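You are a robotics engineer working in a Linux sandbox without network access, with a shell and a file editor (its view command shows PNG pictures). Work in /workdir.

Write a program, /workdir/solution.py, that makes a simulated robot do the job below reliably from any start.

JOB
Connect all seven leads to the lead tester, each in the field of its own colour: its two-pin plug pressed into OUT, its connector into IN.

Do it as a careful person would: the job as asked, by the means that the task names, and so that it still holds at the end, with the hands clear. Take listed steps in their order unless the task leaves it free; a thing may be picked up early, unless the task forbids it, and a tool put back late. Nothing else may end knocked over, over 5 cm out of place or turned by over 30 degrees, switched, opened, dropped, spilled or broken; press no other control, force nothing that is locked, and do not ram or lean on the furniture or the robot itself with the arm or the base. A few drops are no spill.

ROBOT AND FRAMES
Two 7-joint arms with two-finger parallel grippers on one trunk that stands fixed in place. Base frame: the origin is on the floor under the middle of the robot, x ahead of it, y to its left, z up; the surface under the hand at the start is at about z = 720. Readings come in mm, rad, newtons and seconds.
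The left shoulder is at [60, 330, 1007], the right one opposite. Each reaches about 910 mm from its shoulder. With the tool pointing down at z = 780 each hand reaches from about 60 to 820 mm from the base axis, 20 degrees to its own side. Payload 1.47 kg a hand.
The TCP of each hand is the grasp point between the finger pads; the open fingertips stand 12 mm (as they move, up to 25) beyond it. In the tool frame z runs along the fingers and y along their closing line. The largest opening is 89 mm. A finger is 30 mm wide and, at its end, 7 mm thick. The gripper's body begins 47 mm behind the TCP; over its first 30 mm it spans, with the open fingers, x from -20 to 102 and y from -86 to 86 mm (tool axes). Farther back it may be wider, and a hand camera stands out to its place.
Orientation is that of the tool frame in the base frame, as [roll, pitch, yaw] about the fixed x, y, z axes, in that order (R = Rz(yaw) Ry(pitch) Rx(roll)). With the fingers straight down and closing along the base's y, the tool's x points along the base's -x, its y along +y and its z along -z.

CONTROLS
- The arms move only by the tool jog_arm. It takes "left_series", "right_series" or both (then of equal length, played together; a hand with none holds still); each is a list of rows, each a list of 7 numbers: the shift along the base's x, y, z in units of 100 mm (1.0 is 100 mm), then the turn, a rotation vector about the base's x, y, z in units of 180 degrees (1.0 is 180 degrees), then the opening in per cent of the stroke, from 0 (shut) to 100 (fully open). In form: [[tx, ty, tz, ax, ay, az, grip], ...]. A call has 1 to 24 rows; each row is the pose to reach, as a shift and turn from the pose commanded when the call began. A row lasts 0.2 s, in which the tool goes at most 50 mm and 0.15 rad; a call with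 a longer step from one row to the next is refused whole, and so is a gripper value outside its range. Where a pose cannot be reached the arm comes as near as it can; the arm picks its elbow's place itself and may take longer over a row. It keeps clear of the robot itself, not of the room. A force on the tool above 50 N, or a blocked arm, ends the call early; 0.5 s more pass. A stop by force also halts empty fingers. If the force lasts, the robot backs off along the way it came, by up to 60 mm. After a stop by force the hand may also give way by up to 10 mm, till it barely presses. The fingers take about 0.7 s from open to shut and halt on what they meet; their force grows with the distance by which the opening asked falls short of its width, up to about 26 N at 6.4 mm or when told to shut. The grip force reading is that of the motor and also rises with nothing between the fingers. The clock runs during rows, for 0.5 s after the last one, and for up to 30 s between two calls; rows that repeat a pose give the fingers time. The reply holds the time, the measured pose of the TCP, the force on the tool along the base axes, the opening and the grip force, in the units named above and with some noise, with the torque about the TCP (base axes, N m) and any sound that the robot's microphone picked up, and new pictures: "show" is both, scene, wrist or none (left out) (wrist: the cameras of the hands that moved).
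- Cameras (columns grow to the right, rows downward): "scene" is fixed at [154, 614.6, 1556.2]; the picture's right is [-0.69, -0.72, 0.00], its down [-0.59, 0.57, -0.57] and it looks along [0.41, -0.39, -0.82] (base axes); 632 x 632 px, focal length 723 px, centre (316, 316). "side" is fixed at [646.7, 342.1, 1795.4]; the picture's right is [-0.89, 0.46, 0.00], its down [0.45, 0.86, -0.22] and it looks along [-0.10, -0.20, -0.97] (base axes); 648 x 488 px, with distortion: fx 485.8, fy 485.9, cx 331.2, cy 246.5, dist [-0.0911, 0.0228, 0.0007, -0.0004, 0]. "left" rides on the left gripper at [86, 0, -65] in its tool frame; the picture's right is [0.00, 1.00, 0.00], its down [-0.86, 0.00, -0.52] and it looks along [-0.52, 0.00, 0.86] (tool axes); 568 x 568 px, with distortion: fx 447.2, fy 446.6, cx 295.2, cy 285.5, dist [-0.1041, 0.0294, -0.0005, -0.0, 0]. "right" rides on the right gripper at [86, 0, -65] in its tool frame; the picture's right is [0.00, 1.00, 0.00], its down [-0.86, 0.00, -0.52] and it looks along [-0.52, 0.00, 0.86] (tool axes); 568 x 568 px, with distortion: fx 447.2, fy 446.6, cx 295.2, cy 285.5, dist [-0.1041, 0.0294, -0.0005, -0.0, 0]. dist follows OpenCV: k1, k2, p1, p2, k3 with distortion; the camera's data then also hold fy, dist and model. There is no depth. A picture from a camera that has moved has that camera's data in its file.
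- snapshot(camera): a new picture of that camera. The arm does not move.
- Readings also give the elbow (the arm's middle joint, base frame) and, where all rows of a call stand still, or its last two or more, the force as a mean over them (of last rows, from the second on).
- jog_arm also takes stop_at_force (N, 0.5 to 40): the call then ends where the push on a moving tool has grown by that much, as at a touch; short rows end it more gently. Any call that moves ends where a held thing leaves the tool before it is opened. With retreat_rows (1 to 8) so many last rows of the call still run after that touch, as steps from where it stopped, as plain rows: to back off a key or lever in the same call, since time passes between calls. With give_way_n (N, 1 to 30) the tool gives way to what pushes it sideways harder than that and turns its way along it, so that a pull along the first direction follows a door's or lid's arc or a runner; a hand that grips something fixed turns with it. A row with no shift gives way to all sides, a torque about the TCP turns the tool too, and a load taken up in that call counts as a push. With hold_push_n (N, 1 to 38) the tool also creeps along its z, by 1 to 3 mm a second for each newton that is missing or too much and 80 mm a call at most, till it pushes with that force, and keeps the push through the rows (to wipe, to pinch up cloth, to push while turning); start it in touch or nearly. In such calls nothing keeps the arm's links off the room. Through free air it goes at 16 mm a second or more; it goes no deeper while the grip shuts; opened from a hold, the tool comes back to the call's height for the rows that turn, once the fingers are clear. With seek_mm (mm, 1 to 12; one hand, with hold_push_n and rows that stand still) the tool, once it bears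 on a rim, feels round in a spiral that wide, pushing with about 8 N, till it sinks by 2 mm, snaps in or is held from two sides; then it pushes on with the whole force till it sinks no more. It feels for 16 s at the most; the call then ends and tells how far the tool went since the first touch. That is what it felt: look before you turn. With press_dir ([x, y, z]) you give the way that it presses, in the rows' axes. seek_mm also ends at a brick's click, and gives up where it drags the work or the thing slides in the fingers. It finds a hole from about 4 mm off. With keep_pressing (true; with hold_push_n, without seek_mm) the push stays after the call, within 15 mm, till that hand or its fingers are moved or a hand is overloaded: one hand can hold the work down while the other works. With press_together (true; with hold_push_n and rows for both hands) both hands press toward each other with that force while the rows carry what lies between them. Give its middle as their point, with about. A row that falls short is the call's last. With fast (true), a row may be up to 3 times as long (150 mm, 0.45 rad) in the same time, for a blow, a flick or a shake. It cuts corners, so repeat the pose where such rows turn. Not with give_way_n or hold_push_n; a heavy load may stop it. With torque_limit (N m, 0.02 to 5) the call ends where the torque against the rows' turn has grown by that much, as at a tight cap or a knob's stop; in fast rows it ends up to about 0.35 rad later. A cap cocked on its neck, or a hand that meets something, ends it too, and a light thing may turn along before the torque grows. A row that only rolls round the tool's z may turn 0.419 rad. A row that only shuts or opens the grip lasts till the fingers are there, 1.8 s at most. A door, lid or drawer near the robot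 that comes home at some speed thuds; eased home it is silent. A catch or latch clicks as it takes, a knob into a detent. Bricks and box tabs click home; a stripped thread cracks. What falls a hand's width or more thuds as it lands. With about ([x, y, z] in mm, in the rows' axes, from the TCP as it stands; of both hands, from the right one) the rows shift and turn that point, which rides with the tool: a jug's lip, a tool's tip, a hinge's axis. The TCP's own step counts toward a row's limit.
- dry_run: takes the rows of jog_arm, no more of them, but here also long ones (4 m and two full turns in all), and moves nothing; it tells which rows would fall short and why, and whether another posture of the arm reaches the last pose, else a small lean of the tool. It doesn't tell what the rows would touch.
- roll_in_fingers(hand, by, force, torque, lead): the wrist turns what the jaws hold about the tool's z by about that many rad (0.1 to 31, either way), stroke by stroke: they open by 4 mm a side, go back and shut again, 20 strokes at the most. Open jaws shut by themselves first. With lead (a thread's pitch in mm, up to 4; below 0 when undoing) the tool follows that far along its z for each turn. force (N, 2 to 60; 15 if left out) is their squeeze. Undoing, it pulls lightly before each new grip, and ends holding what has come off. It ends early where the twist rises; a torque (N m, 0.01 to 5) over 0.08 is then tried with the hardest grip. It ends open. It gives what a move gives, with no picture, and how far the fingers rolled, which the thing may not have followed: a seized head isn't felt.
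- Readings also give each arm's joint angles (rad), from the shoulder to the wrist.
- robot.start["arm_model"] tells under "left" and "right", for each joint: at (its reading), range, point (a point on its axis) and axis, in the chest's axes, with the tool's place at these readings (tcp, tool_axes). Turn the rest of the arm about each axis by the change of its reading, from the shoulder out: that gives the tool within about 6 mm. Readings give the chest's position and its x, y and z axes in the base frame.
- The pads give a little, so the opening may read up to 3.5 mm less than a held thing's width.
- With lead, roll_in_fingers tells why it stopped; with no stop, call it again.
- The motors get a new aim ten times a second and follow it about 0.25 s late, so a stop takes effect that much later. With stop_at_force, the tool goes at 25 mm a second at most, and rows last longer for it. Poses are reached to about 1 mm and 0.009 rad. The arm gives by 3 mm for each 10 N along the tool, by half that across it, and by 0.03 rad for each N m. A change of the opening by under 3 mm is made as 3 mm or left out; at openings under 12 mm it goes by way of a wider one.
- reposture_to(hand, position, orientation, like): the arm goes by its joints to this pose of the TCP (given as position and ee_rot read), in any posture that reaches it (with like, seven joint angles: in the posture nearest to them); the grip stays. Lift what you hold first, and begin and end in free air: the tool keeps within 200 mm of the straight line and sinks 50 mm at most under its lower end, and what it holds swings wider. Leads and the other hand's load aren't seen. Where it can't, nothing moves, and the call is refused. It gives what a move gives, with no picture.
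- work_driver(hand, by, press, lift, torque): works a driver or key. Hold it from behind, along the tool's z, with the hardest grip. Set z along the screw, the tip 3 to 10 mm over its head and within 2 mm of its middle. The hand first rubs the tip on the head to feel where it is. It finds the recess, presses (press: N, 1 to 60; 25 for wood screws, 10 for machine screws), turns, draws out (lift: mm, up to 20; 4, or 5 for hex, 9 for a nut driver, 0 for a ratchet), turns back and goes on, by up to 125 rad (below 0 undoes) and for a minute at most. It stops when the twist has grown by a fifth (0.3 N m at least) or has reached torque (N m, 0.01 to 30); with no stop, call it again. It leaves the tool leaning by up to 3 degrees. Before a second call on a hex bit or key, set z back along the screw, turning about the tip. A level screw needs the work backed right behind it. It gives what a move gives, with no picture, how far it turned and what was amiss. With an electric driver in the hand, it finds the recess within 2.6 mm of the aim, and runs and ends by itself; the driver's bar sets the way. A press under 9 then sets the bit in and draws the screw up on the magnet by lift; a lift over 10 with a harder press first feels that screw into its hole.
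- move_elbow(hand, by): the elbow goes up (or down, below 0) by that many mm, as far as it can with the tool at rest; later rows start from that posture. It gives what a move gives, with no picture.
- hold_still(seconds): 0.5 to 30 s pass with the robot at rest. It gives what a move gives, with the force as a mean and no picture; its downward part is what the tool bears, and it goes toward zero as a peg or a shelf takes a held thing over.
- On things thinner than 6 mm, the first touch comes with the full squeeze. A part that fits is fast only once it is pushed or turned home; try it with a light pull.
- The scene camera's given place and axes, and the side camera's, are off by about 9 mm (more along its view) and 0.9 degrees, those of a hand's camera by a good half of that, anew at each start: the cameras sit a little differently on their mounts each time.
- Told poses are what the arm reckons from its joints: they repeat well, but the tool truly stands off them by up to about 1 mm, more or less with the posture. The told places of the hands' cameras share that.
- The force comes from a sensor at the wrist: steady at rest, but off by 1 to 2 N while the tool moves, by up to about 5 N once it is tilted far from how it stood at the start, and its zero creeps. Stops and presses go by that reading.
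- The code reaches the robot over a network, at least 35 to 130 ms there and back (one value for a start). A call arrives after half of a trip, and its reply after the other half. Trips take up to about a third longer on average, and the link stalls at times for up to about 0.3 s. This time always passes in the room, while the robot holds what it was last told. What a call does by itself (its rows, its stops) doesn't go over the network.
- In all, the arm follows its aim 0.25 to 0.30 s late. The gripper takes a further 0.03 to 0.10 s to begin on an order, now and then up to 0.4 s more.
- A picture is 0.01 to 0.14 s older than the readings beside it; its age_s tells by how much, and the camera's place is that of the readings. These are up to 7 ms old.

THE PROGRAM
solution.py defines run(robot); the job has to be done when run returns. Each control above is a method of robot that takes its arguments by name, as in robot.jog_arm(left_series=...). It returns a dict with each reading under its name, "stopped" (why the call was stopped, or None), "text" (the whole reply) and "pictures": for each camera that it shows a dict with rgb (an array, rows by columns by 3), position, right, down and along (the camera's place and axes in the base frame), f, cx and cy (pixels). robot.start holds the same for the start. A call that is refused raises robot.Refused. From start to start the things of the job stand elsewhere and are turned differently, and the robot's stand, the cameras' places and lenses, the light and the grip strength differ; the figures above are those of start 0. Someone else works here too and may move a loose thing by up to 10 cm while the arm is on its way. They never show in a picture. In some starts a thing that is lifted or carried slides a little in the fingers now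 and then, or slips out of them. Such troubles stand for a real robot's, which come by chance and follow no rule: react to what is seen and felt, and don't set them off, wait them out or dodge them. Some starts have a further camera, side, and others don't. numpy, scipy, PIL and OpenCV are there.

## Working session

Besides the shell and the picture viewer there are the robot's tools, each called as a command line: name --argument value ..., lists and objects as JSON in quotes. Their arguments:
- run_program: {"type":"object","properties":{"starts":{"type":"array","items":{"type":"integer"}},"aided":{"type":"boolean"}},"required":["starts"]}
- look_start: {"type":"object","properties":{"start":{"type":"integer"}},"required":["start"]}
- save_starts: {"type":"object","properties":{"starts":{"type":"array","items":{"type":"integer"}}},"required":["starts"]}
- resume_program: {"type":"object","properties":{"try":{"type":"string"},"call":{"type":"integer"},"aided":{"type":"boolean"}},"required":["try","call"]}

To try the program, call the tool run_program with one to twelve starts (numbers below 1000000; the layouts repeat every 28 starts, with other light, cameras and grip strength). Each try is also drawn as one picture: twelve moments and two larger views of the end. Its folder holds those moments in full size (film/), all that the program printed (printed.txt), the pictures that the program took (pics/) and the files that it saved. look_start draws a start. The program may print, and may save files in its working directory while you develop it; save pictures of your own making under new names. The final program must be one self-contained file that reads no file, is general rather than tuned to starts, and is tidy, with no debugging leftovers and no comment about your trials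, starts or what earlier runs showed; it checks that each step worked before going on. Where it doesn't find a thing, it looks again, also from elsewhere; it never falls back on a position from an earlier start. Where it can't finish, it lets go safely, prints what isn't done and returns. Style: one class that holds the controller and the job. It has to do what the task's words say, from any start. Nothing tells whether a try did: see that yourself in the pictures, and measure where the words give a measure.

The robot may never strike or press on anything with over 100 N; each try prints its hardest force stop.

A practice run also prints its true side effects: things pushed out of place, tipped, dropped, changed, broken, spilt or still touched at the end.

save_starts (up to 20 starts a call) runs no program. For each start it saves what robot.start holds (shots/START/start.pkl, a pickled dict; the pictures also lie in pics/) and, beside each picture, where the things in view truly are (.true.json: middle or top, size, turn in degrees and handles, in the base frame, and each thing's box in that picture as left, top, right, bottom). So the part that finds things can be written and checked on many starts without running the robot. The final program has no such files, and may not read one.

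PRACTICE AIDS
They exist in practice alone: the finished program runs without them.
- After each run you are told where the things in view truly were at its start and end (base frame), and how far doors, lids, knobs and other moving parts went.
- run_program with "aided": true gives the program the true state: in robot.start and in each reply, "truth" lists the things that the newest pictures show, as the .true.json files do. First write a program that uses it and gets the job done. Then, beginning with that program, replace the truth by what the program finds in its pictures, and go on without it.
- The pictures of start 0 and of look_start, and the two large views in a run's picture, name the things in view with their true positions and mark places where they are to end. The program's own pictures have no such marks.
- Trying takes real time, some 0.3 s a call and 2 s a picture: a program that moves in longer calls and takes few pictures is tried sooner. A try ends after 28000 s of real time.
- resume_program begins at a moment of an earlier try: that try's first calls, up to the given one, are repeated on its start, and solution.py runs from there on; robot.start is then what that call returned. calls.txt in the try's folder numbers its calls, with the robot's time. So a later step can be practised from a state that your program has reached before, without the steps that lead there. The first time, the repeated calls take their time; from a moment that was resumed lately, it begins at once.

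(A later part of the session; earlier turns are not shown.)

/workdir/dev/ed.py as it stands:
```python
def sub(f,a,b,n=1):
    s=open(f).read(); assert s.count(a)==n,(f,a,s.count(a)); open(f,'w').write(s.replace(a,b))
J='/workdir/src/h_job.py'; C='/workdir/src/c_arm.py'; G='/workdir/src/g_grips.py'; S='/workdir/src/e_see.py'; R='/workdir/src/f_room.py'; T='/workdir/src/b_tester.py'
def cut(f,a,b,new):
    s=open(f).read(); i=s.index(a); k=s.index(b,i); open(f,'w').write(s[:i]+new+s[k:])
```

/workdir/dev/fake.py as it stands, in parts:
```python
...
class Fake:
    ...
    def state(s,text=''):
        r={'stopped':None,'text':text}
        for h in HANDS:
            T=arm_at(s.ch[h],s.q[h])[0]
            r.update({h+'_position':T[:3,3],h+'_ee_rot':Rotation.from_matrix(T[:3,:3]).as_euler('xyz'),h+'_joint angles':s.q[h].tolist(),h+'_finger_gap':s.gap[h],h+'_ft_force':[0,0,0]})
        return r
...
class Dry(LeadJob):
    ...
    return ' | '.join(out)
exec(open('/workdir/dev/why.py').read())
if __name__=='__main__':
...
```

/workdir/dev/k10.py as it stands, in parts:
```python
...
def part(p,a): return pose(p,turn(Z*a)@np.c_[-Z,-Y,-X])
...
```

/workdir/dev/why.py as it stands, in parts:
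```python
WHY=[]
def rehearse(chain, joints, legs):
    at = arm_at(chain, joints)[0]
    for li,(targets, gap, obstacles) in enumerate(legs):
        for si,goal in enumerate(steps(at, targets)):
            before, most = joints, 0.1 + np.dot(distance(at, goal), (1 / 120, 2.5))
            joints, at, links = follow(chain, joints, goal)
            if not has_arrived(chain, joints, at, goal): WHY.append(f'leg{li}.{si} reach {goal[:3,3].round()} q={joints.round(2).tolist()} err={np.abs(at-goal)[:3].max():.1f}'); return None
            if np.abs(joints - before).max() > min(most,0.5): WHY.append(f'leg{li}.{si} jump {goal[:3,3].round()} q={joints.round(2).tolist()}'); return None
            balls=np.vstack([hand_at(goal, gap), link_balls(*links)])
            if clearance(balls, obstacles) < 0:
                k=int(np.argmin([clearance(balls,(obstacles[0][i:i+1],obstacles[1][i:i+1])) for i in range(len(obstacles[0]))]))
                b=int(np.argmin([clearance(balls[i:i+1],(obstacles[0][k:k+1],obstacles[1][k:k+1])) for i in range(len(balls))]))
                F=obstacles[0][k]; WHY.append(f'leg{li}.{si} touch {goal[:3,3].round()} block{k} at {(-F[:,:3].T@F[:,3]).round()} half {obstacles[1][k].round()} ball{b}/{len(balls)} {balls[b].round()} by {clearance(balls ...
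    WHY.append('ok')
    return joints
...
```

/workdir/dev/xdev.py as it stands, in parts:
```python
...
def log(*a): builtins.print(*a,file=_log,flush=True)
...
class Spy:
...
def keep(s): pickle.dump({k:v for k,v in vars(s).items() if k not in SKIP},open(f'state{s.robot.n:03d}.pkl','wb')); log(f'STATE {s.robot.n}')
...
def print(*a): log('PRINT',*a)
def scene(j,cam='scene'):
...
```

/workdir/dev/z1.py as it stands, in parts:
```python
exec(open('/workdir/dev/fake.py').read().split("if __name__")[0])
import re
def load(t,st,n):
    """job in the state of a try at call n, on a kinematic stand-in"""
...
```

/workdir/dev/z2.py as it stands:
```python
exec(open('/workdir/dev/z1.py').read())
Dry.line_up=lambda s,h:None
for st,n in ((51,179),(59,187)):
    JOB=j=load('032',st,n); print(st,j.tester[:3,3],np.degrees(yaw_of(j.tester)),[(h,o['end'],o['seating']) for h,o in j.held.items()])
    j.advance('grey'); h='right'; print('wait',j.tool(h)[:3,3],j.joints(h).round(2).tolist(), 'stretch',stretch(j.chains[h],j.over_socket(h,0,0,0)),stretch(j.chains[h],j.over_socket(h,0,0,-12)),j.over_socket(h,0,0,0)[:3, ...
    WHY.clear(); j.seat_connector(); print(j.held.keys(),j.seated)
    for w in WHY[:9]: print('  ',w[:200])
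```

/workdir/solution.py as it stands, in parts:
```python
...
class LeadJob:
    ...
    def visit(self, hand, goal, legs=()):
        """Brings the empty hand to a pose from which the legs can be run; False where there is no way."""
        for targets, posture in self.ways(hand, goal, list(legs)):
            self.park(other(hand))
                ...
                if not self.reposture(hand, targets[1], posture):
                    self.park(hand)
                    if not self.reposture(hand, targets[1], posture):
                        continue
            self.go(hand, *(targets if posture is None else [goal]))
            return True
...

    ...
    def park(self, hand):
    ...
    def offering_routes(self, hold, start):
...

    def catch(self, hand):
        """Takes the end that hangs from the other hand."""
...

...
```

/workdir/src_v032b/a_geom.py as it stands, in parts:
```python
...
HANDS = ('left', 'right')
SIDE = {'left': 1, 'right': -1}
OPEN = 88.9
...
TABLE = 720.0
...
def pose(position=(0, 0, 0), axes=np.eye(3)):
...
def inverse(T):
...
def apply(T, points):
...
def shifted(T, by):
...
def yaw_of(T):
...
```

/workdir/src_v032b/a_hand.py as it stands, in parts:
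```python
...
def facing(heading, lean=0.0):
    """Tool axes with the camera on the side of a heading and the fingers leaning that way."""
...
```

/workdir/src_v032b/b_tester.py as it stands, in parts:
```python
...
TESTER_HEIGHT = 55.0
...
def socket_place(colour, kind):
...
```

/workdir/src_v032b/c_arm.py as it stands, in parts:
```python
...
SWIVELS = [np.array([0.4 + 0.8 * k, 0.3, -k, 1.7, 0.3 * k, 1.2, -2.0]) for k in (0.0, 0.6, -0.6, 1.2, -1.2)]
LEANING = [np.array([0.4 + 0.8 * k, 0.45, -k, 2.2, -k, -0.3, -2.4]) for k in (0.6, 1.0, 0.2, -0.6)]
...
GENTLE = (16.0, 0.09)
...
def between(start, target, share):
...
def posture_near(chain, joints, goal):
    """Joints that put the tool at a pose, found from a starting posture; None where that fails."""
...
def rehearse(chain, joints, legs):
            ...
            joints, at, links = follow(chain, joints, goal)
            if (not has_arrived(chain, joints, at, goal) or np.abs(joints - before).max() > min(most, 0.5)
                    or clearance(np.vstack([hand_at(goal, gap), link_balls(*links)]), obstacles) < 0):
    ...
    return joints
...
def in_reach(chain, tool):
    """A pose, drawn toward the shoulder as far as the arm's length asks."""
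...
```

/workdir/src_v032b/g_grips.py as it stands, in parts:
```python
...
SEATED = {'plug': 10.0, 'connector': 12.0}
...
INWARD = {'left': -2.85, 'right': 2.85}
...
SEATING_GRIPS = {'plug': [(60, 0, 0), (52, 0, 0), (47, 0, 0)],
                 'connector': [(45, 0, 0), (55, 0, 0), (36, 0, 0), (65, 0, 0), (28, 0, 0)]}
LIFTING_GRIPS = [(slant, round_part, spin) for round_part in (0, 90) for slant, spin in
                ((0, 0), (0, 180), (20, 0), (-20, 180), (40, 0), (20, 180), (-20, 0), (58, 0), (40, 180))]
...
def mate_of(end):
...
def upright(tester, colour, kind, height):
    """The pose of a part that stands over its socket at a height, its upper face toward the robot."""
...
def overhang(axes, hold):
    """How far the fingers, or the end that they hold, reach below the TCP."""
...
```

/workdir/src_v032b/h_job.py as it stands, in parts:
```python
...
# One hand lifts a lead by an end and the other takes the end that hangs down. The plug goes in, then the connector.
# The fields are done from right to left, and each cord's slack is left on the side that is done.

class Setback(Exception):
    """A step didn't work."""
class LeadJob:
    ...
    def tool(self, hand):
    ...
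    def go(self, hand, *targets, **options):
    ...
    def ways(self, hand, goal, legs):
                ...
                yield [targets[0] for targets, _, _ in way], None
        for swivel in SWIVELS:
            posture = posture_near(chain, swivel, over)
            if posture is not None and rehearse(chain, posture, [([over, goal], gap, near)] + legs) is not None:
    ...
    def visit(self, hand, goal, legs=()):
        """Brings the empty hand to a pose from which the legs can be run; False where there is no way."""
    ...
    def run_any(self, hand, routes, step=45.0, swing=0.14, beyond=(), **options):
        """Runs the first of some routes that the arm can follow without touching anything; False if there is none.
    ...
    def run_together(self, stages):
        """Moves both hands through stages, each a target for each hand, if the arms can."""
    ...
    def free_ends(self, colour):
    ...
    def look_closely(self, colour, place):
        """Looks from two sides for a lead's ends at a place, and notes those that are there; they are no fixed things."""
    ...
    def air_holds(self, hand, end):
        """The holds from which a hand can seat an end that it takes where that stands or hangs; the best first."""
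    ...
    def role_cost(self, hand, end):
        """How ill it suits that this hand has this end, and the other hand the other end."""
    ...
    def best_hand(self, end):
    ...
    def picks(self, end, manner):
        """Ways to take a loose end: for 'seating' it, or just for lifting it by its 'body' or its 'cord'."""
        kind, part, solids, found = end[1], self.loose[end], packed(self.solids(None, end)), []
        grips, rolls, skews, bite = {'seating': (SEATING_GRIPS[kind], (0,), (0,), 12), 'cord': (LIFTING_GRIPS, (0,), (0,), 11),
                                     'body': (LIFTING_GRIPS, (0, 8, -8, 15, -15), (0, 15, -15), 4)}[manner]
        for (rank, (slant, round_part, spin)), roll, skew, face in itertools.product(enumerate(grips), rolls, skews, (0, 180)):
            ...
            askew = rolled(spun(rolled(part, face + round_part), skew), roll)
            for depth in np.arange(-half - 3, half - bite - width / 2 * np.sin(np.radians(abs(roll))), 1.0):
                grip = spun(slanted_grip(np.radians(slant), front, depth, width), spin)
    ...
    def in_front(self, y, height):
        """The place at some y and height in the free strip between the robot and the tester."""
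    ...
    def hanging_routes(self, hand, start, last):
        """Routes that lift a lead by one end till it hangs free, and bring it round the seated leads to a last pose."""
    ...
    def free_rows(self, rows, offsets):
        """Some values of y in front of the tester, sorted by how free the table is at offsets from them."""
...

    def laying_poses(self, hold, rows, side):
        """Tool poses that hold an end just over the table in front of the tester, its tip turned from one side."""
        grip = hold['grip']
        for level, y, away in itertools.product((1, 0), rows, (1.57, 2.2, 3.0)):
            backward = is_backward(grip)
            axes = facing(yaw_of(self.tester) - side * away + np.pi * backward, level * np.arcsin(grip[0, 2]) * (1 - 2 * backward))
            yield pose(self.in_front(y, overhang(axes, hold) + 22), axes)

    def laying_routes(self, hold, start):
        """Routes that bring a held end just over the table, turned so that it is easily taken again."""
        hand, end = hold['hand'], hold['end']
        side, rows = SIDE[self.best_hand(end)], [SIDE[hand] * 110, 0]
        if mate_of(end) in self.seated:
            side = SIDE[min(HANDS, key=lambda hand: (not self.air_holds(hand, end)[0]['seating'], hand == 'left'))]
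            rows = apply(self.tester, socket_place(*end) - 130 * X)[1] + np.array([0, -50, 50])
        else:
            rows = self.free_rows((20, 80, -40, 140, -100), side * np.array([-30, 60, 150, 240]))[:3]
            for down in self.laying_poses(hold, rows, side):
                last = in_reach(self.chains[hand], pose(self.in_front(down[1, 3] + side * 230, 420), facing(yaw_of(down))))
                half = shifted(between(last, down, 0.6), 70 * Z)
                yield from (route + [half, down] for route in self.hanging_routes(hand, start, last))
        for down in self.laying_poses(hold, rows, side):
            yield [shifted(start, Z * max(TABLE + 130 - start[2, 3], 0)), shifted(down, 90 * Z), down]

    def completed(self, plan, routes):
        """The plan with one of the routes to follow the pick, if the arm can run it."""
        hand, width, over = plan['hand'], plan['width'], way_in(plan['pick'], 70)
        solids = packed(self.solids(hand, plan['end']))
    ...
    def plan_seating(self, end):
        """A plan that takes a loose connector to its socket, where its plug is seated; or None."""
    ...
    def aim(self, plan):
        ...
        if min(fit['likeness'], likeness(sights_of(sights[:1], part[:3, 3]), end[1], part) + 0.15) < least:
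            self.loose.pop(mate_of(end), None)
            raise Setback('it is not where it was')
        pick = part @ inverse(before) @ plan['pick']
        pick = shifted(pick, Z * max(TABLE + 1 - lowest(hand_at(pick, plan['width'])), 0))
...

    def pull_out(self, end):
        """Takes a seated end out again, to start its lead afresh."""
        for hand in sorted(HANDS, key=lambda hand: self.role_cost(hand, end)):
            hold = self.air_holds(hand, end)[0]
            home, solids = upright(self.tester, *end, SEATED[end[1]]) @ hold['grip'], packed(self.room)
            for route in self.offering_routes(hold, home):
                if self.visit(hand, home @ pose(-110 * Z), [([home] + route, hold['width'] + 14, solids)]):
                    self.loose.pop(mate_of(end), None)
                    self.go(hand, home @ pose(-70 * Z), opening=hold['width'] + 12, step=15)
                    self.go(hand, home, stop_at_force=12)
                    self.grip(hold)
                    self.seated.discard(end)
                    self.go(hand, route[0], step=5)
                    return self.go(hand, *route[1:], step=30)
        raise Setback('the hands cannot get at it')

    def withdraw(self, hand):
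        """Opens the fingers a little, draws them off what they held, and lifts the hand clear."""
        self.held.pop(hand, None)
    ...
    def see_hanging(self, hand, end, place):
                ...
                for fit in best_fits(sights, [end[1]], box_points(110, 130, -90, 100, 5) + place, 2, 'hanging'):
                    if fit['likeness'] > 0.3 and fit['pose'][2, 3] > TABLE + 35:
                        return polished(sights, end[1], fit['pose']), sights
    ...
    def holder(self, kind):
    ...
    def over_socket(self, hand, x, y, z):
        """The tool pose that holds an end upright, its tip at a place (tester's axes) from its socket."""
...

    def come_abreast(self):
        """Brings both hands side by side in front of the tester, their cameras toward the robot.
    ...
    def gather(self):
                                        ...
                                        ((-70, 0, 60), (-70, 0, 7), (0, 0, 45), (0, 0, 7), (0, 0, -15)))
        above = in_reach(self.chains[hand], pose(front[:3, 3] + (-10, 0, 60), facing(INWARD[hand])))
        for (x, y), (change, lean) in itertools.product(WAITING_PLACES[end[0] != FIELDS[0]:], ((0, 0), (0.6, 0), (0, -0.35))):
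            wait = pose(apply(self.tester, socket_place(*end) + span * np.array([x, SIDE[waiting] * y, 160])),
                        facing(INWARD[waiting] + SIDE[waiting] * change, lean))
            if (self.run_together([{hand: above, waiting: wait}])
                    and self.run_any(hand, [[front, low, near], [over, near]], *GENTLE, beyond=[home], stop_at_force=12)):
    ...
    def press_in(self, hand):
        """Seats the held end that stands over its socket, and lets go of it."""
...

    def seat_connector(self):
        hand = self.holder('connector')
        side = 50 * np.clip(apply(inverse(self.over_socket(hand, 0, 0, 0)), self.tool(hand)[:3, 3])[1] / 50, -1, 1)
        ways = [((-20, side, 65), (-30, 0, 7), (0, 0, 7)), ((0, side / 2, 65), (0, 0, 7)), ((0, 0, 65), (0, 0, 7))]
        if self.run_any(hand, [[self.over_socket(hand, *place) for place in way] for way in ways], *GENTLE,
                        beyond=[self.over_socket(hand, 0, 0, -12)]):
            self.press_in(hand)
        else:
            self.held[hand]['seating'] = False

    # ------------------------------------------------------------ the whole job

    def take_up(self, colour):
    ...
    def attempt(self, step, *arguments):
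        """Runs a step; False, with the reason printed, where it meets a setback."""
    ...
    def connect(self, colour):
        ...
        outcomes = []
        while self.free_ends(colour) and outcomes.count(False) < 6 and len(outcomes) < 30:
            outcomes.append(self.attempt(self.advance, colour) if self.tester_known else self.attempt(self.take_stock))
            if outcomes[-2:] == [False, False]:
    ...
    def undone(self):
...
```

```bash
cd /workdir; cat > dev/z3.py <<'EOF'
exec(open('/workdir/dev/z1.py').read())
for st,n,c in ((51,206,'grey'),(59,219,'grey'),(49,617,'black'),(49,625,'black'),(59,680,'brown')):
    import glob
    ns=sorted(int(f[-7:-4]) for f in glob.glob(f'/workdir/runs/032_start{st}/state???.pkl')); n=min(x for x in ns if x>=n-8 and abs(x-n)==min(abs(y-n) for y in ns))
    JOB=j=load('032',st,n); e=(c,'connector'); print(st,n,j.tester[:3,3],np.degrees(yaw_of(j.tester)),j.held.keys(), j.loose.get(e))
    if e not in j.loose: continue
    for m in ('seating','body','cord'):
        ps=j.picks(e,m); print('  ',m,len(ps),[(p['hand'][0],round(p['cost'],1)) for p in ps[:8]])
    WHY.clear(); p=j.plan_seating(e); print('  plan',bool(p))
    for w in [w for w in WHY if w!='ok'][:6]: print('    ',w[:200])
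EOF
python dev/z3.py
```

```text
51 206 [584.4  94.3 774.7] 12.142835809007114 dict_keys([]) [[  0.7   0.6   0.3 445.4]
 [  0.7  -0.7  -0.4 -68.8]
 [ -0.    0.5  -0.9 729.3]
 [  0.    0.    0.    1. ]]
   seating 0 []
   body 112 [('r', np.float64(5.8)), ('r', np.float64(5.8)), ('l', np.float64(5.9)), ('r', np.float64(6.2)), ('l', np.float64(6.2)), ('r', np.float64(6.2)), ('r', np.float64(6.2)), ('l', np.float64(6.2))]
   cord 0 []
  plan False
59 219 [669.4  36.1 774.4] -1.0107454386985648 dict_keys([]) [[   0.1    1.     0.2  454.9]
 [   1.    -0.2    0.2 -100.7]
 [   0.2    0.1   -1.   730.9]
 [   0.     0.     0.     1. ]]
   seating 0 []
   body 138 [('r', np.float64(1.4)), ('l', np.float64(1.7)), ('r', np.float64(2.4)), ('r', np.float64(2.6)), ('l', np.float64(2.7)), ('l', np.float64(2.9)), ('r', np.float64(3.1)), ('r', np.float64(3.5))]
   cord 0 []
  plan False
49 617 [648.1  91.1 775.4] -14.373745845385292 dict_keys([]) [[ -0.9   0.3   0.4 526.9]
 [  0.5   0.5   0.7 244.7]
 [  0.    0.8  -0.6 732.9]
 [  0.    0.    0.    1. ]]
   seating 0 []
   body 56 [('l', np.float64(9.8)), ('r', np.float64(10.2)), ('l', np.float64(10.2)), ('r', np.float64(10.4)), ('l', np.float64(10.8)), ('l', np.float64(11.0)), ('l', np.float64(11.1)), ('l', np.float64(11.2))]
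   cord 2 [('l', np.float64(15.3)), ('l', np.float64(16.5))]
  plan False
49 625 [648.1  91.1 775.4] -14.373745845385292 dict_keys([]) [[ -0.9   0.3   0.4 527.1]
 [  0.5   0.6   0.6 244.7]
 [ -0.1   0.7  -0.7 732.3]
 [  0.    0.    0.    1. ]]
   seating 0 []
   body 41 [('l', np.float64(7.7)), ('l', np.float64(7.8)), ('l', np.float64(8.1)), ('r', np.float64(8.2)), ('r', np.float64(8.2)), ('l', np.float64(8.3)), ('r', np.float64(8.5)), ('r', np.float64(8.6))]
   cord 2 [('l', np.float64(14.8)), ('l', np.float64(16.0))]
  plan False
59 677 [647.7  30.2 774.4] -8.647260640967017 dict_keys([]) [[  1.    0.2   0.  532.7]
 [ -0.   -0.    1.   17.7]
 [  0.2  -1.   -0.  732.4]
 [  0.    0.    0.    1. ]]
   seating 0 []
   body 186 [('l', np.float64(5.5)), ('r', np.float64(5.6)), ('l', np.float64(6.6)), ('r', np.float64(6.7)), ('l', np.float64(6.7)), ('r', np.float64(6.8)), ('l', np.float64(7.0)), ('r', np.float64(7.1))]
   cord 4 [('l', np.float64(14.4)), ('r', np.float64(14.5)), ('l', np.float64(15.6)), ('r', np.float64(15.7))]
  plan False
```

```bash
cd /workdir; python - <<'EOF'
exec(open('dev/ed.py').read())
sub(C,"np.abs(joints - before).max() > min(most, 0.5)","np.abs(joints - before)[::2].max() > min(most, 0.5)")
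sub('/workdir/dev/why.py',"np.abs(joints - before).max() > min(most,0.5)","np.abs(joints - before)[::2].max() > min(most,0.5)")
sub(J,"{'seating': (SEATING_GRIPS[kind], (0,), (0,), 12), 'cord': (LIFTING_GRIPS, (0,), (0,), 11),\n                                     'body'",
      "{'seating': (SEATING_GRIPS[kind], (0, 12, -12, 22, -22), (0,), 12),\n                                     'cord': (LIFTING_GRIPS, (0,), (0,), 11),\n                                     'body'")
sub(J,"for depth in np.arange(-half - 3, half - bite - width / 2 * np.sin(np.radians(abs(roll))), 1.0):",
      "for depth in np.arange(-half - 3, half - max(bite, 4 + width / 2 * np.sin(np.radians(abs(roll)))), 1.0):")
EOF
python dev/z2.py; python dev/z3.py
cat > dev/z4.py <<'EOF'
exec(open('/workdir/dev/z1.py').read())
JOB=j=load('032',49,617); WHY.clear()
try: j.pull_out(('black','plug'))
except Setback as e: print(e)
for w in WHY[:24]: print('    ',w[:200])
EOF
python dev/z4.py
```

```text
51 [584.4  94.3 774.7] 12.142835809007114 [('right', ('grey', 'connector'), True), ('left', ('grey', 'plug'), True)]
wait [ 751.  -252.4  934.6] [0.12, 0.98, -0.03, 0.67, 0.03, 1.5, -2.75] stretch 334.904034604588 337.1351785980513 [542.1 -62.1 820.4]
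dict_keys(['right']) {('grey', 'plug')}
   leg0.5 jump [ 564. -135.  892.] q=[0.77, 0.14, -0.53, 2.35, -1.18, -0.0, -1.81]
   leg0.5 jump [ 576. -110.  892.] q=[0.82, 0.19, -0.52, 2.3, -1.04, 0.01, -1.9]
   leg0.5 jump [572. -89. 892.] q=[0.83, 0.2, -0.48, 2.28, -1.05, 0.05, -1.84]
   ok
   glide [0.1, 1.0, -0.0, 0.7, 0.0, 1.5, -2.7] -> [0.5, 0.1, -0.2, 2.3, -2.1, 0.1, -0.9]
   ok
   glide [0.1, 1.0, -0.0, 0.7, 0.0, 1.5, -2.7] -> [0.6, 0.2, -0.2, 2.2, -1.9, 0.1, -1.1]
   ok
   glide [0.1, 1.0, -0.0, 0.7, 0.0, 1.5, -2.7] -> [0.6, 0.2, -0.2, 2.2, -1.8, 0.1, -1.1]
59 [669.4  36.1 774.4] -1.0107454386985648 [('right', ('grey', 'connector'), True), ('left', ('grey', 'plug'), True)]
wait [ 752.8 -339.4  934.4] [0.11, 0.97, -0.32, 0.71, 0.26, 1.49, -2.95] stretch 366.4215643626857 368.27124999733553 [ 592.6 -106.6  820.2]
dict_keys([]) {('grey', 'plug'), ('grey', 'connector')}
   ok
   ok
51 206 [584.4  94.3 774.7] 12.142835809007114 dict_keys([]) [[  0.7   0.6   0.3 445.4]
 [  0.7  -0.7  -0.4 -68.8]
 [ -0.    0.5  -0.9 729.3]
 [  0.    0.    0.    1. ]]
   seating 10 [('r', np.float64(4.5)), ('r', np.float64(4.9)), ('l', np.float64(5.3)), ('r', np.float64(5.3)), ('l', np.float64(5.8)), ('l', np.float64(6.1)), ('r', np.float64(6.2)), ('r', np.float64(6.3))]
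   body 112 [('r', np.float64(5.8)), ('r', np.float64(5.8)), ('l', np.float64(5.9)), ('r', np.float64(6.2)), ('l', np.float64(6.2)), ('r', np.float64(6.2)), ('r', np.float64(6.2)), ('l', np.float64(6.2))]
   cord 0 []
  plan True
     leg0.8 jump [426. -75. 821.] q=[1.31, 0.11, -0.66, 2.46, 2.92, 0.16, -2.99]
     leg2.2 reach [426. -75. 902.] q=[1.32, -0.15, -0.42, 2.68, 1.35, -0.28, -1.33] err=11.9
     leg0.3 jump [426. -75. 902.] q=[1.21, -0.19, -0.47, 2.83, 0.54, -0.29, -0.62]
     leg0.8 jump [426. -75. 821.] q=[1.31, 0.11, -0.66, 2.46, 2.92, 0.16, -2.99]
     leg2.2 reach [426. -75. 902.] q=[1.32, -0.15, -0.42, 2.68, 1.35, -0.28, -1.33] err=11.9
     leg0.3 jump [426. -75. 902.] q=[1.21, -0.19, -0.47, 2.83, 0.54, -0.29, -0.62]
59 219 [669.4  36.1 774.4] -1.0107454386985648 dict_keys([]) [[   0.1    1.     0.2  454.9]
 [   1.    -0.2    0.2 -100.7]
 [   0.2    0.1   -1.   730.9]
 [   0.     0.     0.     1. ]]
   seating 0 []
   body 138 [('r', np.float64(1.4)), ('l', np.float64(1.7)), ('r', np.float64(2.4)), ('r', np.float64(2.6)), ('l', np.float64(2.7)), ('l', np.float64(2.9)), ('r', np.float64(3.1)), ('r', np.float64(3.5))]
   cord 0 []
  plan False
49 617 [648.1  91.1 775.4] -14.373745845385292 dict_keys([]) [[ -0.9   0.3   0.4 526.9]
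 [  0.5   0.5   0.7 244.7]
 [  0.    0.8  -0.6 732.9]
 [  0.    0.    0.    1. ]]
   seating 0 []
   body 56 [('l', np.float64(9.8)), ('r', np.float64(10.2)), ('l', np.float64(10.2)), ('r', np.float64(10.4)), ('l', np.float64(10.8)), ('l', np.float64(11.0)), ('l', np.float64(11.1)), ('l', np.float64(11.2))]
   cord 2 [('l', np.float64(15.3)), ('l', np.float64(16.5))]
  plan False
49 625 [648.1  91.1 775.4] -14.373745845385292 dict_keys([]) [[ -0.9   0.3   0.4 527.1]
 [  0.5   0.6   0.6 244.7]
 [ -0.1   0.7  -0.7 732.3]
 [  0.    0.    0.    1. ]]
   seating 0 []
   body 41 [('l', np.float64(7.7)), ('l', np.float64(7.8)), ('l', np.float64(8.1)), ('r', np.float64(8.2)), ('r', np.float64(8.2)), ('l', np.float64(8.3)), ('r', np.float64(8.5)), ('r', np.float64(8.6))]
   cord 2 [('l', np.float64(14.8)), ('l', np.float64(16.0))]
  plan False
59 677 [647.7  30.2 774.4] -8.647260640967017 dict_keys([]) [[  1.    0.2   0.  532.7]
 [ -0.   -0.    1.   17.7]
 [  0.2  -1.   -0.  732.4]
 [  0.    0.    0.    1. ]]
   seating 0 []
   body 186 [('l', np.float64(5.5)), ('r', np.float64(5.6)), ('l', np.float64(6.6)), ('r', np.float64(6.7)), ('l', np.float64(6.7)), ('r', np.float64(6.8)), ('l', np.float64(7.0)), ('r', np.float64(7.1))]
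   cord 4 [('l', np.float64(14.4)), ('r', np.float64(14.5)), ('l', np.float64(15.6)), ('r', np.float64(15.7))]
  plan False
the hands cannot get at it
     leg0.0 reach [452. 343. 892.] q=[-0.42, 0.08, 0.06, 2.25, 0.64, 1.25, -3.04] err=0.0
     leg1.3 reach [ 488.  321. 1035.] q=[-0.37, -0.17, 0.12, 2.08, 0.54, 1.33, -3.01] err=0.0
     leg0.3 jump [599. 252. 925.] q=[0.79, 0.08, -0.51, 2.34, 1.33, 0.01, 1.86]
     leg0.3 jump [599. 252. 925.] q=[0.05, 0.07, 0.24, 2.36, 1.21, -0.04, 1.95]
     leg0.3 jump [599. 252. 925.] q=[2.03, -0.2, -2.06, 2.38, -1.1, -0.06, -2.37]
     leg0.4 reach [599. 252. 889.] q=[-0.7, 0.27, 1.05, 2.33, 1.27, -0.23, 1.78] err=6.1
     leg0.0 reach [452. 343. 892.] q=[-0.42, 0.08, 0.06, 2.25, 0.64, 1.25, -3.04] err=0.0
     leg1.3 reach [ 488.  321. 1035.] q=[-0.37, -0.17, 0.12, 2.08, 0.54, 1.33, -3.01] err=0.0
     leg0.3 jump [599. 252. 925.] q=[0.79, 0.08, -0.51, 2.34, 1.33, 0.01, 1.86]
     leg0.3 jump [599. 252. 925.] q=[0.05, 0.07, 0.24, 2.36, 1.21, -0.04, 1.95]
     leg0.3 jump [599. 252. 925.] q=[2.03, -0.2, -2.06, 2.38, -1.1, -0.06, -2.37]
     leg0.4 reach [599. 252. 889.] q=[-0.7, 0.27, 1.05, 2.33, 1.27, -0.23, 1.78] err=6.1
     leg0.6 touch [ 349. -171. 1035.] block3 at [-110.    0.  900.] half [ 90.  70. 900.] ball264/267 [-130. -127. 1243.   58.] by -1.5
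     leg1.6 touch [ 355. -147. 1083.] block3 at [-110.    0.  900.] half [ 90.  70. 900.] ball264/267 [-131. -128. 1252.   58.] by -0.5
     leg0.3 reach [587. 240. 925.] q=[1.0, 1.13, 0.03, 0.61, -0.77, 1.24, -1.68] err=0.1
     leg0.3 reach [587. 240. 925.] q=[1.15, 1.15, -0.46, 0.65, -0.3, 1.15, -1.79] err=0.1
     leg0.3 reach [587. 240. 925.] q=[0.88, 1.17, 0.44, 0.58, -1.15, 1.34, -1.63] err=0.1
     leg0.4 reach [599. 252. 889.] q=[1.17, 1.36, -0.84, 0.44, 0.13, 1.19, -1.88] err=6.6
     leg0.3 reach [587. 240. 925.] q=[0.83, 1.2, 0.67, 0.57, -1.36, 1.41, -1.62] err=0.1
     leg0.6 touch [ 349. -171. 1035.] block3 at [-110.    0.  900.] half [ 90.  70. 900.] ball264/267 [-130. -127. 1243.   58.] by -1.5
     leg1.6 touch [ 355. -147. 1083.] block3 at [-110.    0.  900.] half [ 90.  70. 900.] ball264/267 [-131. -128. 1252.   58.] by -0.5
     leg0.3 reach [587. 240. 925.] q=[1.0, 1.13, 0.03, 0.61, -0.77, 1.24, -1.68] err=0.1
     leg0.3 reach [587. 240. 925.] q=[1.15, 1.15, -0.46, 0.65, -0.3, 1.15, -1.79] err=0.1
     leg0.3 reach [587. 240. 925.] q=[0.88, 1.17, 0.44, 0.58, -1.15, 1.34, -1.63] err=0.1
```

```bash
cd /workdir; python - <<'EOF'
exec(open('dev/ed.py').read())
sub(J,"(0, 12, -12, 22, -22), (0,), 12),","(0, 12, -12, 22, -22), (0,), 9),")
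sub(J,"""        for swivel in SWIVELS:
            posture = posture_near(chain, swivel, over)""","""        for swivel in SWIVELS + LEANING:
            posture = posture_near(chain, swivel, over)""")
cut(J,"    def seat_connector(self):","    # ------------------------------------------------------------ the whole job",'''    def seat_connector(self):
        hand = self.holder('connector')
        side = 50 * np.clip(apply(inverse(self.over_socket(hand, 0, 0, 0)), self.tool(hand)[:3, 3])[1] / 50, -1, 1)
        ways = [((-20, side, 65), (-30, 0, 7), (0, 0, 7)), ((0, side / 2, 65), (0, 0, 7)), ((0, 0, 65), (0, 0, 7))]
        routes = [[self.over_socket(hand, *place) for place in way] for way in ways]
        for detour in ([], [[self.above(hand, routes[0][0])]]):
            self.run_any(hand, detour, *GENTLE)
            if self.run_any(hand, routes, *GENTLE, beyond=[self.over_socket(hand, 0, 0, -12)]):
                return self.press_in(hand)
        self.held[hand]['seating'] = False

''')
sub(J,"        above = in_reach(self.chains[hand], pose(front[:3, 3] + (-10, 0, 60), facing(INWARD[hand])))\n","")
sub(J,"self.run_together([{hand: above, waiting: wait}])","self.run_together([{hand: self.above(hand, front), waiting: wait}])")
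sub(J,"""    def come_abreast(self):""",'''    def above(self, hand, tool):
        """A pose over another, with the fingers down, from which the arm can take any posture."""
        return in_reach(self.chains[hand], pose(tool[:3, 3] + (-10, 0, 60), facing(INWARD[hand])))

    def come_abreast(self):''')
EOF
python dev/z2.py;  python dev/z3.py | grep -E "^[0-9]|seating|plan"; python dev/z4.py
```

```text
51 [584.4  94.3 774.7] 12.142835809007114 [('right', ('grey', 'connector'), True), ('left', ('grey', 'plug'), True)]
wait [ 751.  -252.4  934.6] [0.12, 0.98, -0.03, 0.67, 0.03, 1.5, -2.75] stretch 334.904034604588 337.1351785980513 [542.1 -62.1 820.4]
dict_keys([]) {('grey', 'connector'), ('grey', 'plug')}
   leg0.5 jump [ 564. -135.  892.] q=[0.77, 0.14, -0.53, 2.35, -1.18, -0.0, -1.81]
   leg0.5 jump [ 576. -110.  892.] q=[0.82, 0.19, -0.52, 2.3, -1.04, 0.01, -1.9]
   leg0.5 jump [572. -89. 892.] q=[0.83, 0.2, -0.48, 2.28, -1.05, 0.05, -1.84]
   ok
   glide [0.1, 1.0, -0.0, 0.7, 0.0, 1.5, -2.7] -> [0.5, 0.1, -0.2, 2.3, -2.1, 0.1, -0.9]
   ok
   glide [0.1, 1.0, -0.0, 0.7, 0.0, 1.5, -2.7] -> [0.6, 0.2, -0.2, 2.2, -1.9, 0.1, -1.1]
   ok
   glide [0.1, 1.0, -0.0, 0.7, 0.0, 1.5, -2.7] -> [0.6, 0.2, -0.2, 2.2, -1.8, 0.1, -1.1]
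59 [669.4  36.1 774.4] -1.0107454386985648 [('right', ('grey', 'connector'), True), ('left', ('grey', 'plug'), True)]
wait [ 752.8 -339.4  934.4] [0.11, 0.97, -0.32, 0.71, 0.26, 1.49, -2.95] stretch 366.4215643626857 368.27124999733553 [ 592.6 -106.6  820.2]
dict_keys([]) {('grey', 'connector'), ('grey', 'plug')}
   ok
   ok
51 206 [584.4  94.3 774.7] 12.142835809007114 dict_keys([]) [[  0.7   0.6   0.3 445.4]
   seating 16 [('r', np.float64(4.5)), ('r', np.float64(4.8)), ('r', np.float64(4.9)), ('l', np.float64(5.3)), ('r', np.float64(5.3)), ('l', np.float64(5.5)), ('r', np.float64(5.7)), ('l', np.float64(5.8))]
  plan True
59 219 [669.4  36.1 774.4] -1.0107454386985648 dict_keys([]) [[   0.1    1.     0.2  454.9]
   seating 2 [('r', np.float64(3.0)), ('r', np.float64(3.7))]
  plan True
49 617 [648.1  91.1 775.4] -14.373745845385292 dict_keys([]) [[ -0.9   0.3   0.4 526.9]
   seating 0 []
  plan False
49 625 [648.1  91.1 775.4] -14.373745845385292 dict_keys([]) [[ -0.9   0.3   0.4 527.1]
   seating 0 []
  plan False
59 677 [647.7  30.2 774.4] -8.647260640967017 dict_keys([]) [[  1.    0.2   0.  532.7]
   seating 0 []
  plan False
the hands cannot get at it
     leg0.0 reach [452. 343. 892.] q=[-0.42, 0.08, 0.06, 2.25, 0.64, 1.25, -3.04] err=0.0
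     leg1.3 reach [ 488.  321. 1035.] q=[-0.37, -0.17, 0.12, 2.08, 0.54, 1.33, -3.01] err=0.0
     leg0.3 jump [599. 252. 925.] q=[0.79, 0.08, -0.51, 2.34, 1.33, 0.01, 1.86]
     leg0.3 jump [599. 252. 925.] q=[0.05, 0.07, 0.24, 2.36, 1.21, -0.04, 1.95]
     leg0.3 jump [599. 252. 925.] q=[2.03, -0.2, -2.06, 2.38, -1.1, -0.06, -2.37]
     leg0.4 reach [599. 252. 889.] q=[-0.7, 0.27, 1.05, 2.33, 1.27, -0.23, 1.78] err=6.1
     leg1.5 jump [662. 247. 895.] q=[0.24, 0.29, -0.04, 2.17, 0.68, 0.06, 2.43]
     leg0.4 reach [599. 252. 889.] q=[-0.2, 0.19, 0.5, 2.19, 1.93, -0.1, 1.18] err=9.2
     leg0.0 reach [452. 343. 892.] q=[-0.42, 0.08, 0.06, 2.25, 0.64, 1.25, -3.04] err=0.0
     leg1.3 reach [ 488.  321. 1035.] q=[-0.37, -0.17, 0.12, 2.08, 0.54, 1.33, -3.01] err=0.0
     leg0.3 jump [599. 252. 925.] q=[0.79, 0.08, -0.51, 2.34, 1.33, 0.01, 1.86]
     leg0.3 jump [599. 252. 925.] q=[0.05, 0.07, 0.24, 2.36, 1.21, -0.04, 1.95]
     leg0.3 jump [599. 252. 925.] q=[2.03, -0.2, -2.06, 2.38, -1.1, -0.06, -2.37]
     leg0.4 reach [599. 252. 889.] q=[-0.7, 0.27, 1.05, 2.33, 1.27, -0.23, 1.78] err=6.1
     leg1.5 jump [662. 247. 895.] q=[0.24, 0.29, -0.04, 2.17, 0.68, 0.06, 2.43]
     leg0.4 reach [599. 252. 889.] q=[-0.2, 0.19, 0.5, 2.19, 1.93, -0.1, 1.18] err=9.2
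     leg0.6 touch [ 349. -171. 1035.] block3 at [-110.    0.  900.] half [ 90.  70. 900.] ball264/267 [-130. -127. 1243.   58.] by -1.5
     leg1.6 touch [ 355. -147. 1083.] block3 at [-110.    0.  900.] half [ 90.  70. 900.] ball264/267 [-131. -128. 1252.   58.] by -0.5
     leg0.3 reach [587. 240. 925.] q=[1.0, 1.13, 0.03, 0.61, -0.77, 1.24, -1.68] err=0.1
     leg0.3 reach [587. 240. 925.] q=[1.15, 1.15, -0.46, 0.65, -0.3, 1.15, -1.79] err=0.1
     leg0.3 reach [587. 240. 925.] q=[0.88, 1.17, 0.44, 0.58, -1.15, 1.34, -1.63] err=0.1
     leg0.4 reach [599. 252. 889.] q=[1.17, 1.36, -0.84, 0.44, 0.13, 1.19, -1.88] err=6.6
     leg0.3 reach [587. 240. 925.] q=[0.83, 1.2, 0.67, 0.57, -1.36, 1.41, -1.62] err=0.1
     leg0.4 reach [599. 252. 889.] q=[1.16, 1.36, -0.82, 0.45, 0.1, 1.18, -1.87] err=6.6
```

```bash
cd /workdir; python - <<'EOF'
exec(open('dev/ed.py').read())
sub(J,"""        for swivel in SWIVELS + LEANING:
            posture = posture_near(chain, swivel, over)""","""        for swivel in SWIVELS:
            posture = posture_near(chain, swivel, over)""")
cut(J,"    def pull_out(self, end):","    def withdraw(self, hand):",'''    def pull_out(self, end):
        """Takes a seated end out again, to start its lead afresh."""
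        for hand in sorted(HANDS, key=lambda hand: self.role_cost(hand, end)):
            hold = self.air_holds(hand, end)[0]
            home = upright(self.tester, *end, SEATED[end[1]]) @ hold['grip']
            way = [home @ pose(-back * Z) for back in (110, 15)]
            if hold['seating'] and self.visit(hand, self.above(hand, way[0])):
                self.go(hand, opening=hold['width'] + 12)
                if self.run_any(hand, [way], *GENTLE, stop_at_force=12):
                    self.go(hand, home, stop_at_force=12)
                    self.grip(hold)
                    self.seated.discard(end)
                    self.loose.pop(mate_of(end), None)
                    return self.go(hand, shifted(home, 50 * Z), step=5)
                self.go(hand, opening=OPEN)
        raise Setback('the hands cannot get at it')

''')
# laying places
sub(J,'''    def laying_poses(self, hold, rows, side):
        """Tool poses that hold an end just over the table in front of the tester, its tip turned from one side."""
        grip = hold['grip']
        for level, y, away in itertools.product((1, 0), rows, (1.57, 2.2, 3.0)):''','''    def laying_poses(self, hold, places, side):
        """Tool poses that hold an end just over some places on the table, its tip turned from one side."""
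        grip = hold['grip']
        for level, place, away in itertools.product((1, 0), places, (1.57, 2.2, 3.0)):''')
sub(J,"yield pose(self.in_front(y, overhang(axes, hold) + 22), axes)","yield pose(place + Z * (overhang(axes, hold) + 22), axes)")
cut(J,"        hand, end = hold['hand'], hold['end']\n        side, rows","    def completed(self",'''        hand, end = hold['hand'], hold['end']
        if mate_of(end) in self.seated:
            side = SIDE[min(HANDS, key=lambda hand: (not self.air_holds(hand, end)[0]['seating'], hand == 'left'))]
            places = apply(self.tester, socket_place(*end) + [(-x, y, -TESTER_HEIGHT) for x in (130, 180, 90) for y in (0, -50, 50)])
            places = places[places[:, 0] > 320]
        else:
            side = SIDE[self.best_hand(end)]
            rows = self.free_rows((20, 80, -40, 140, -100), side * np.array([-30, 60, 150, 240]))[:3]
            places = [self.in_front(y, 0) for y in rows]
            for down in self.laying_poses(hold, places, side):
                last = in_reach(self.chains[hand], pose(self.in_front(down[1, 3] + side * 230, 420), facing(yaw_of(down))))
                half = shifted(between(last, down, 0.6), 70 * Z)
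                yield from (route + [half, down] for route in self.hanging_routes(hand, start, last))
        for down in self.laying_poses(hold, places, side):
            yield [shifted(start, Z * max(TABLE + 130 - start[2, 3], 0)), shifted(down, 90 * Z), down]

''')
# aim
sub(J,'''            self.loose.pop(mate_of(end), None)
            self.look_closely(end[0], part[:3, 3])
            raise Setback('it does not lie as it seemed to')''','''            if earlier:
                self.loose[end], self.recent[end] = part, [view] + earlier[-2:]
            else:
                self.loose.pop(mate_of(end), None)
                self.look_closely(end[0], part[:3, 3])
            raise Setback('it does not lie as it seemed to')''')
sub(J,"fit['likeness'] > 0.3 and fit['pose'][2, 3] > TABLE + 35","fit['likeness'] > 0.2 and fit['pose'][2, 3] > TABLE + 35")
EOF
cat > dev/z4.py <<'EOF'
exec(open('/workdir/dev/z1.py').read())
JOB=j=load('032',49,617); WHY.clear()
for k in range(8):
    if not j.free_ends('black'): break
    j.attempt(j.advance,'black')
print(j.txt,j.robot.trouble,j.undone())
import pickle
print({n:(t[:2,3].round().tolist(),round(np.degrees(yaw_of(t)))) for n,t in pickle.load(open('/workdir/dev/testers.pkl','rb')).items()})
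EOF
python dev/z4.py; time python dev/d28.py
```

```text
 loc Lc [] []
{0: ([587.0, 146.0], 8), 1: ([550.0, 172.0], 12), 2: ([557.0, 87.0], -2), 3: ([666.0, 33.0], 0), 4: ([624.0, -9.0], 4), 5: ([606.0, 74.0], -16), 6: ([601.0, 113.0], -4), 7: ([609.0, 64.0], 4), 8: ([571.0, 48.0], 0), 9: ([592.0, 120.0], 8), 10: ([593.0, 66.0], 6), 11: ([552.0, 47.0], 8), 12: ([601.0, 78.0], 12), 13: ([543.0, 81.0], 12), 14: ([564.0, 84.0], 8), 15: ([602.0, 114.0], -6), 16: ([575.0, 75.0], 16), 17: ([636.0, 37.0], 4), 18: ([561.0, 115.0], 6), 19: ([605.0, 117.0], -4), 20: ([577.0, 7.0], -10), 21: ([644.0, 94.0], -14), 22: ([572.0, 88.0], -10), 23: ([676.0, 287.0], -28), 24: ([591.0, 67.0], -16), 25: ([640.0, 84.0], -6), 26: ([601.0, -28.0], 0), 27: ([623.0, 46.0], -2)}
0: bro Lp~ Lp Rc | blu Lp~ Lp Rc | bla Rp Lc
1: blu Lp~ Lp Rc | bla Rp Lc
2: bro Lp~ Lp Rc | blu Lp~ Lp Rc | red Lp~ Lp Rc | bla Rp Lc
3: bro Lp~ Lp Rc | red Lp~ Lp Rc | bla Rp Lc
4: bro Rp~ Lp Rc | bla Rp Lc
5: bro Lp~ Lp Rc | blu Lp~ Lp Rc | red Lp~ Lp Rc | bla Rp~ Lp Rc
6: bro Lp~ Lp Rc
7: bro Lp~ Lp Rc | blu Lp~ Lp Rc
8: bro Lp~ Lp Rc | bla Rp Lc
9: bro Lp~ Lp Rc | red Lp~ Lp Rc | bla Rp Lc
10: bro Lp~ Lp Rc | blu Lp~ Lp Rc | red Lp~ Lp Rc | bla Rp Lc
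11: bro Lp~ Lp Rc | bla Rp Lc
12: blu Lp~ Lp Rc | red Lp~ Lp Rc
13: bro Lp~ Lp Rc | blu Lp~ Lp Rc | red Lp~ Lp Rc | bla Rp Lc
14: bro Lp~ Lp Rc | red Lp~ Lp Rc | bla Rp Lc
15: bro Lp~ Lp Rc | blu Lp~ Lp Rc | red Lp~ Lp Rc
16: bro Lp~ Lp Rc | blu Lp~ Lp Rc | red loc Rc~ Rc Lp | bla Rp Lc
17: bro Lp~ Lp Rc | bla Rp Lc
18: bro Lp~ Lp Rc | blu Lp~ Lp Rc | red Lp~ Lp Rc | bla Rp Lc
19: bro Lp~ Lp Rc | blu Lp~ Lp Rc | red Lp~ Lp Rc
20: bro Lp~ Lp Rc | red Lp~ Lp Rc | bla Rp Lc
21: bro Lp~ Lp Rc | blu Lp~ Lp Rc | red Lp~ Lp Rc | bla Rp~ Lp Rc~ downR Lc
22: blu Lp~ Lp Rc | red Lp~ Lp Rc | bla Rp Lc
23: bro Rp~ Lp Rc~ [cannot bring it to its field] FAILED TROUBLE (11, 'right', array([367.,  47., 762.]), [0.73, 1.56, 1.14, 0.46, -1.08, 2.4, -3.03]) | blu Lp~ Lp Rc~ [cannot bring it to its field] FAILED | whi Rp~ Lp Rc~ [cannot bring it to its field] FAILED | red loc Rc~ loc Lc~ loc Lp ^34 Rc~ [cannot bring it to its field] FAILED 8s | bla Rp~ Lp Rc~ [cannot bring it to its field] FAILED
24: bro Lp~ Lp Rc | blu Lp~ Lp Rc
25: bro Lp~ Lp Rc | red Lp~ Lp Rc
26: bro Lp~ Lp Rc | bla Rp Lc
27: bro Lc~ Rc Lp | bla Rp Lc
real	2m34.656s
user	5m5.914s
sys	0m0.138s
```

```bash
cd /workdir; python - <<'EOF'
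exec(open('dev/ed.py').read())
sub(J,'''class Setback(Exception):''','''TIME_LIMIT = 4500.0


class Setback(Exception):''')
sub(J,'''# The fields are done from right to left, and each cord's slack is left on the side that is done.

''','''# The fields are done from right to left, and each cord's slack is left on the side that is done.

''')
sub(J,"        while self.free_ends(colour) and outcomes.count(False) < 6 and len(outcomes) < 30:\n",
      "        while self.free_ends(colour) and outcomes.count(False) < 6 and len(outcomes) < 30 and self.now['time_s'] < TIME_LIMIT:\n")
sub('/workdir/dev/fake.py',"r={'stopped':None,'text':text}","r={'stopped':None,'text':text,'time_s':0}")
EOF
cat > dev/full.py <<'EOF'
import signal
CAP=1400
class Cap(Exception): pass
_con=LeadJob.connect
def connect(s,colour):
    todo=s.free_ends(colour); _con(s,colour)
    if todo: scene(s)
LeadJob.connect=connect
_adv=LeadJob.advance
def advance(s,colour):
    if s.robot.n>CAP: raise Cap()
    return _adv(s,colour)
LeadJob.advance=advance
def _alarm(*a): raise TimeoutError('watchdog')
def run(robot):
    try: signal.signal(signal.SIGALRM,_alarm); signal.alarm(3300)
    except Exception as e: log('no alarm',e)
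    j=LeadJob(Spy(robot))
    try: j.run()
    except Cap: scene(j); log('CAP')
    except Exception: log(traceback.format_exc())
    signal.alarm(0)
    keep(j); log('END',j.undone())
EOF
cat > dev/z4.py <<'EOF'
exec(open('/workdir/dev/z1.py').read())
Dry.line_up=lambda s,h:None
for st,n,c in ((49,617,'black'),(51,206,'grey'),(59,219,'grey'),(59,677,'brown')):
    JOB=j=load('032',st,n); WHY.clear(); j.attempt(j.pull_out,(c,'plug'))
    for k in range(8):
        if not j.free_ends(c): break
        j.attempt(j.advance,c)
    print(st,j.txt,j.robot.trouble,j.free_ends(c))
EOF
python dev/z4.py; grep -n "time_s" runs/032_start49/log.txt | head -2; python -c "
import pickle; s=pickle.load(open('/workdir/shots/3/start.pkl','rb')); print(list(s), s['time_s'])"; grep -n "snapshot" src/*.py
```

```text
49  pull Lp [the hand cannot lift it] [the hand cannot lift it] [the hand cannot lift it] [the hand cannot lift it] [the hand cannot lift it] [the hand cannot lift it] [the hand cannot lift it] [the hand cannot lift it] [] [('black', 'plug'), ('black', 'connector')]
51  pull Lp Rc [] []
59  pull Lp Rc [] []
59  pull Lp Rc [] []
['stopped', 'text', 'time_s', 'left_position', 'left_ee_rot', 'left_ft_force', 'left_wrist_torque', 'left_finger_gap', 'left_finger_force', 'left_joint angles', 'left_elbow', 'right_position', 'right_ee_rot', 'right_ft_force', 'right_wrist_torque', 'right_finger_gap', 'right_finger_force', 'right_joint angles', 'right_elbow', 'chest position', 'chest axes', 'pictures', 'arm_model'] 0.0
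src/h_job.py:76:        return self.robot.snapshot(camera=hand)['pictures'][hand]
```

```bash
cd /workdir; python - <<'EOF'
exec(open('dev/ed.py').read())
sub(J,'''            self.park(hand)
            if not self.run_any(holder, self.offering_routes(self.held[holder], self.tool(holder)), step=30):
                raise Setback('the hand cannot lift it')
''','''            self.park(hand)
            self.offer(holder)
''')
sub(J,'''    def catch(self, hand):''','''    def offer(self, hand):
        """Lifts a held lead till its other end hangs at the hanging place."""
        for detour in ([], [[self.above(hand, shifted(self.tool(hand), 40 * Z))]]):
            self.run_any(hand, detour, *GENTLE)
            if self.run_any(hand, self.offering_routes(self.held[hand], self.tool(hand)), step=30):
                return
        raise Setback('the hand cannot lift it')

    def catch(self, hand):''')
EOF
python dev/z4.py; cat src/[a-m]*.py > solution.py; python -c "import solution"; python -m pyflakes solution.py 2>&1 | head
```

```text
49  pull Lp Rc~ downR lay[489 226]-140 Lc [] []
51  pull Lp Rc [] []
59  pull Lp Rc [] []
59  pull Lp Rc [] []
python3.13: No module named pyflakes
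```

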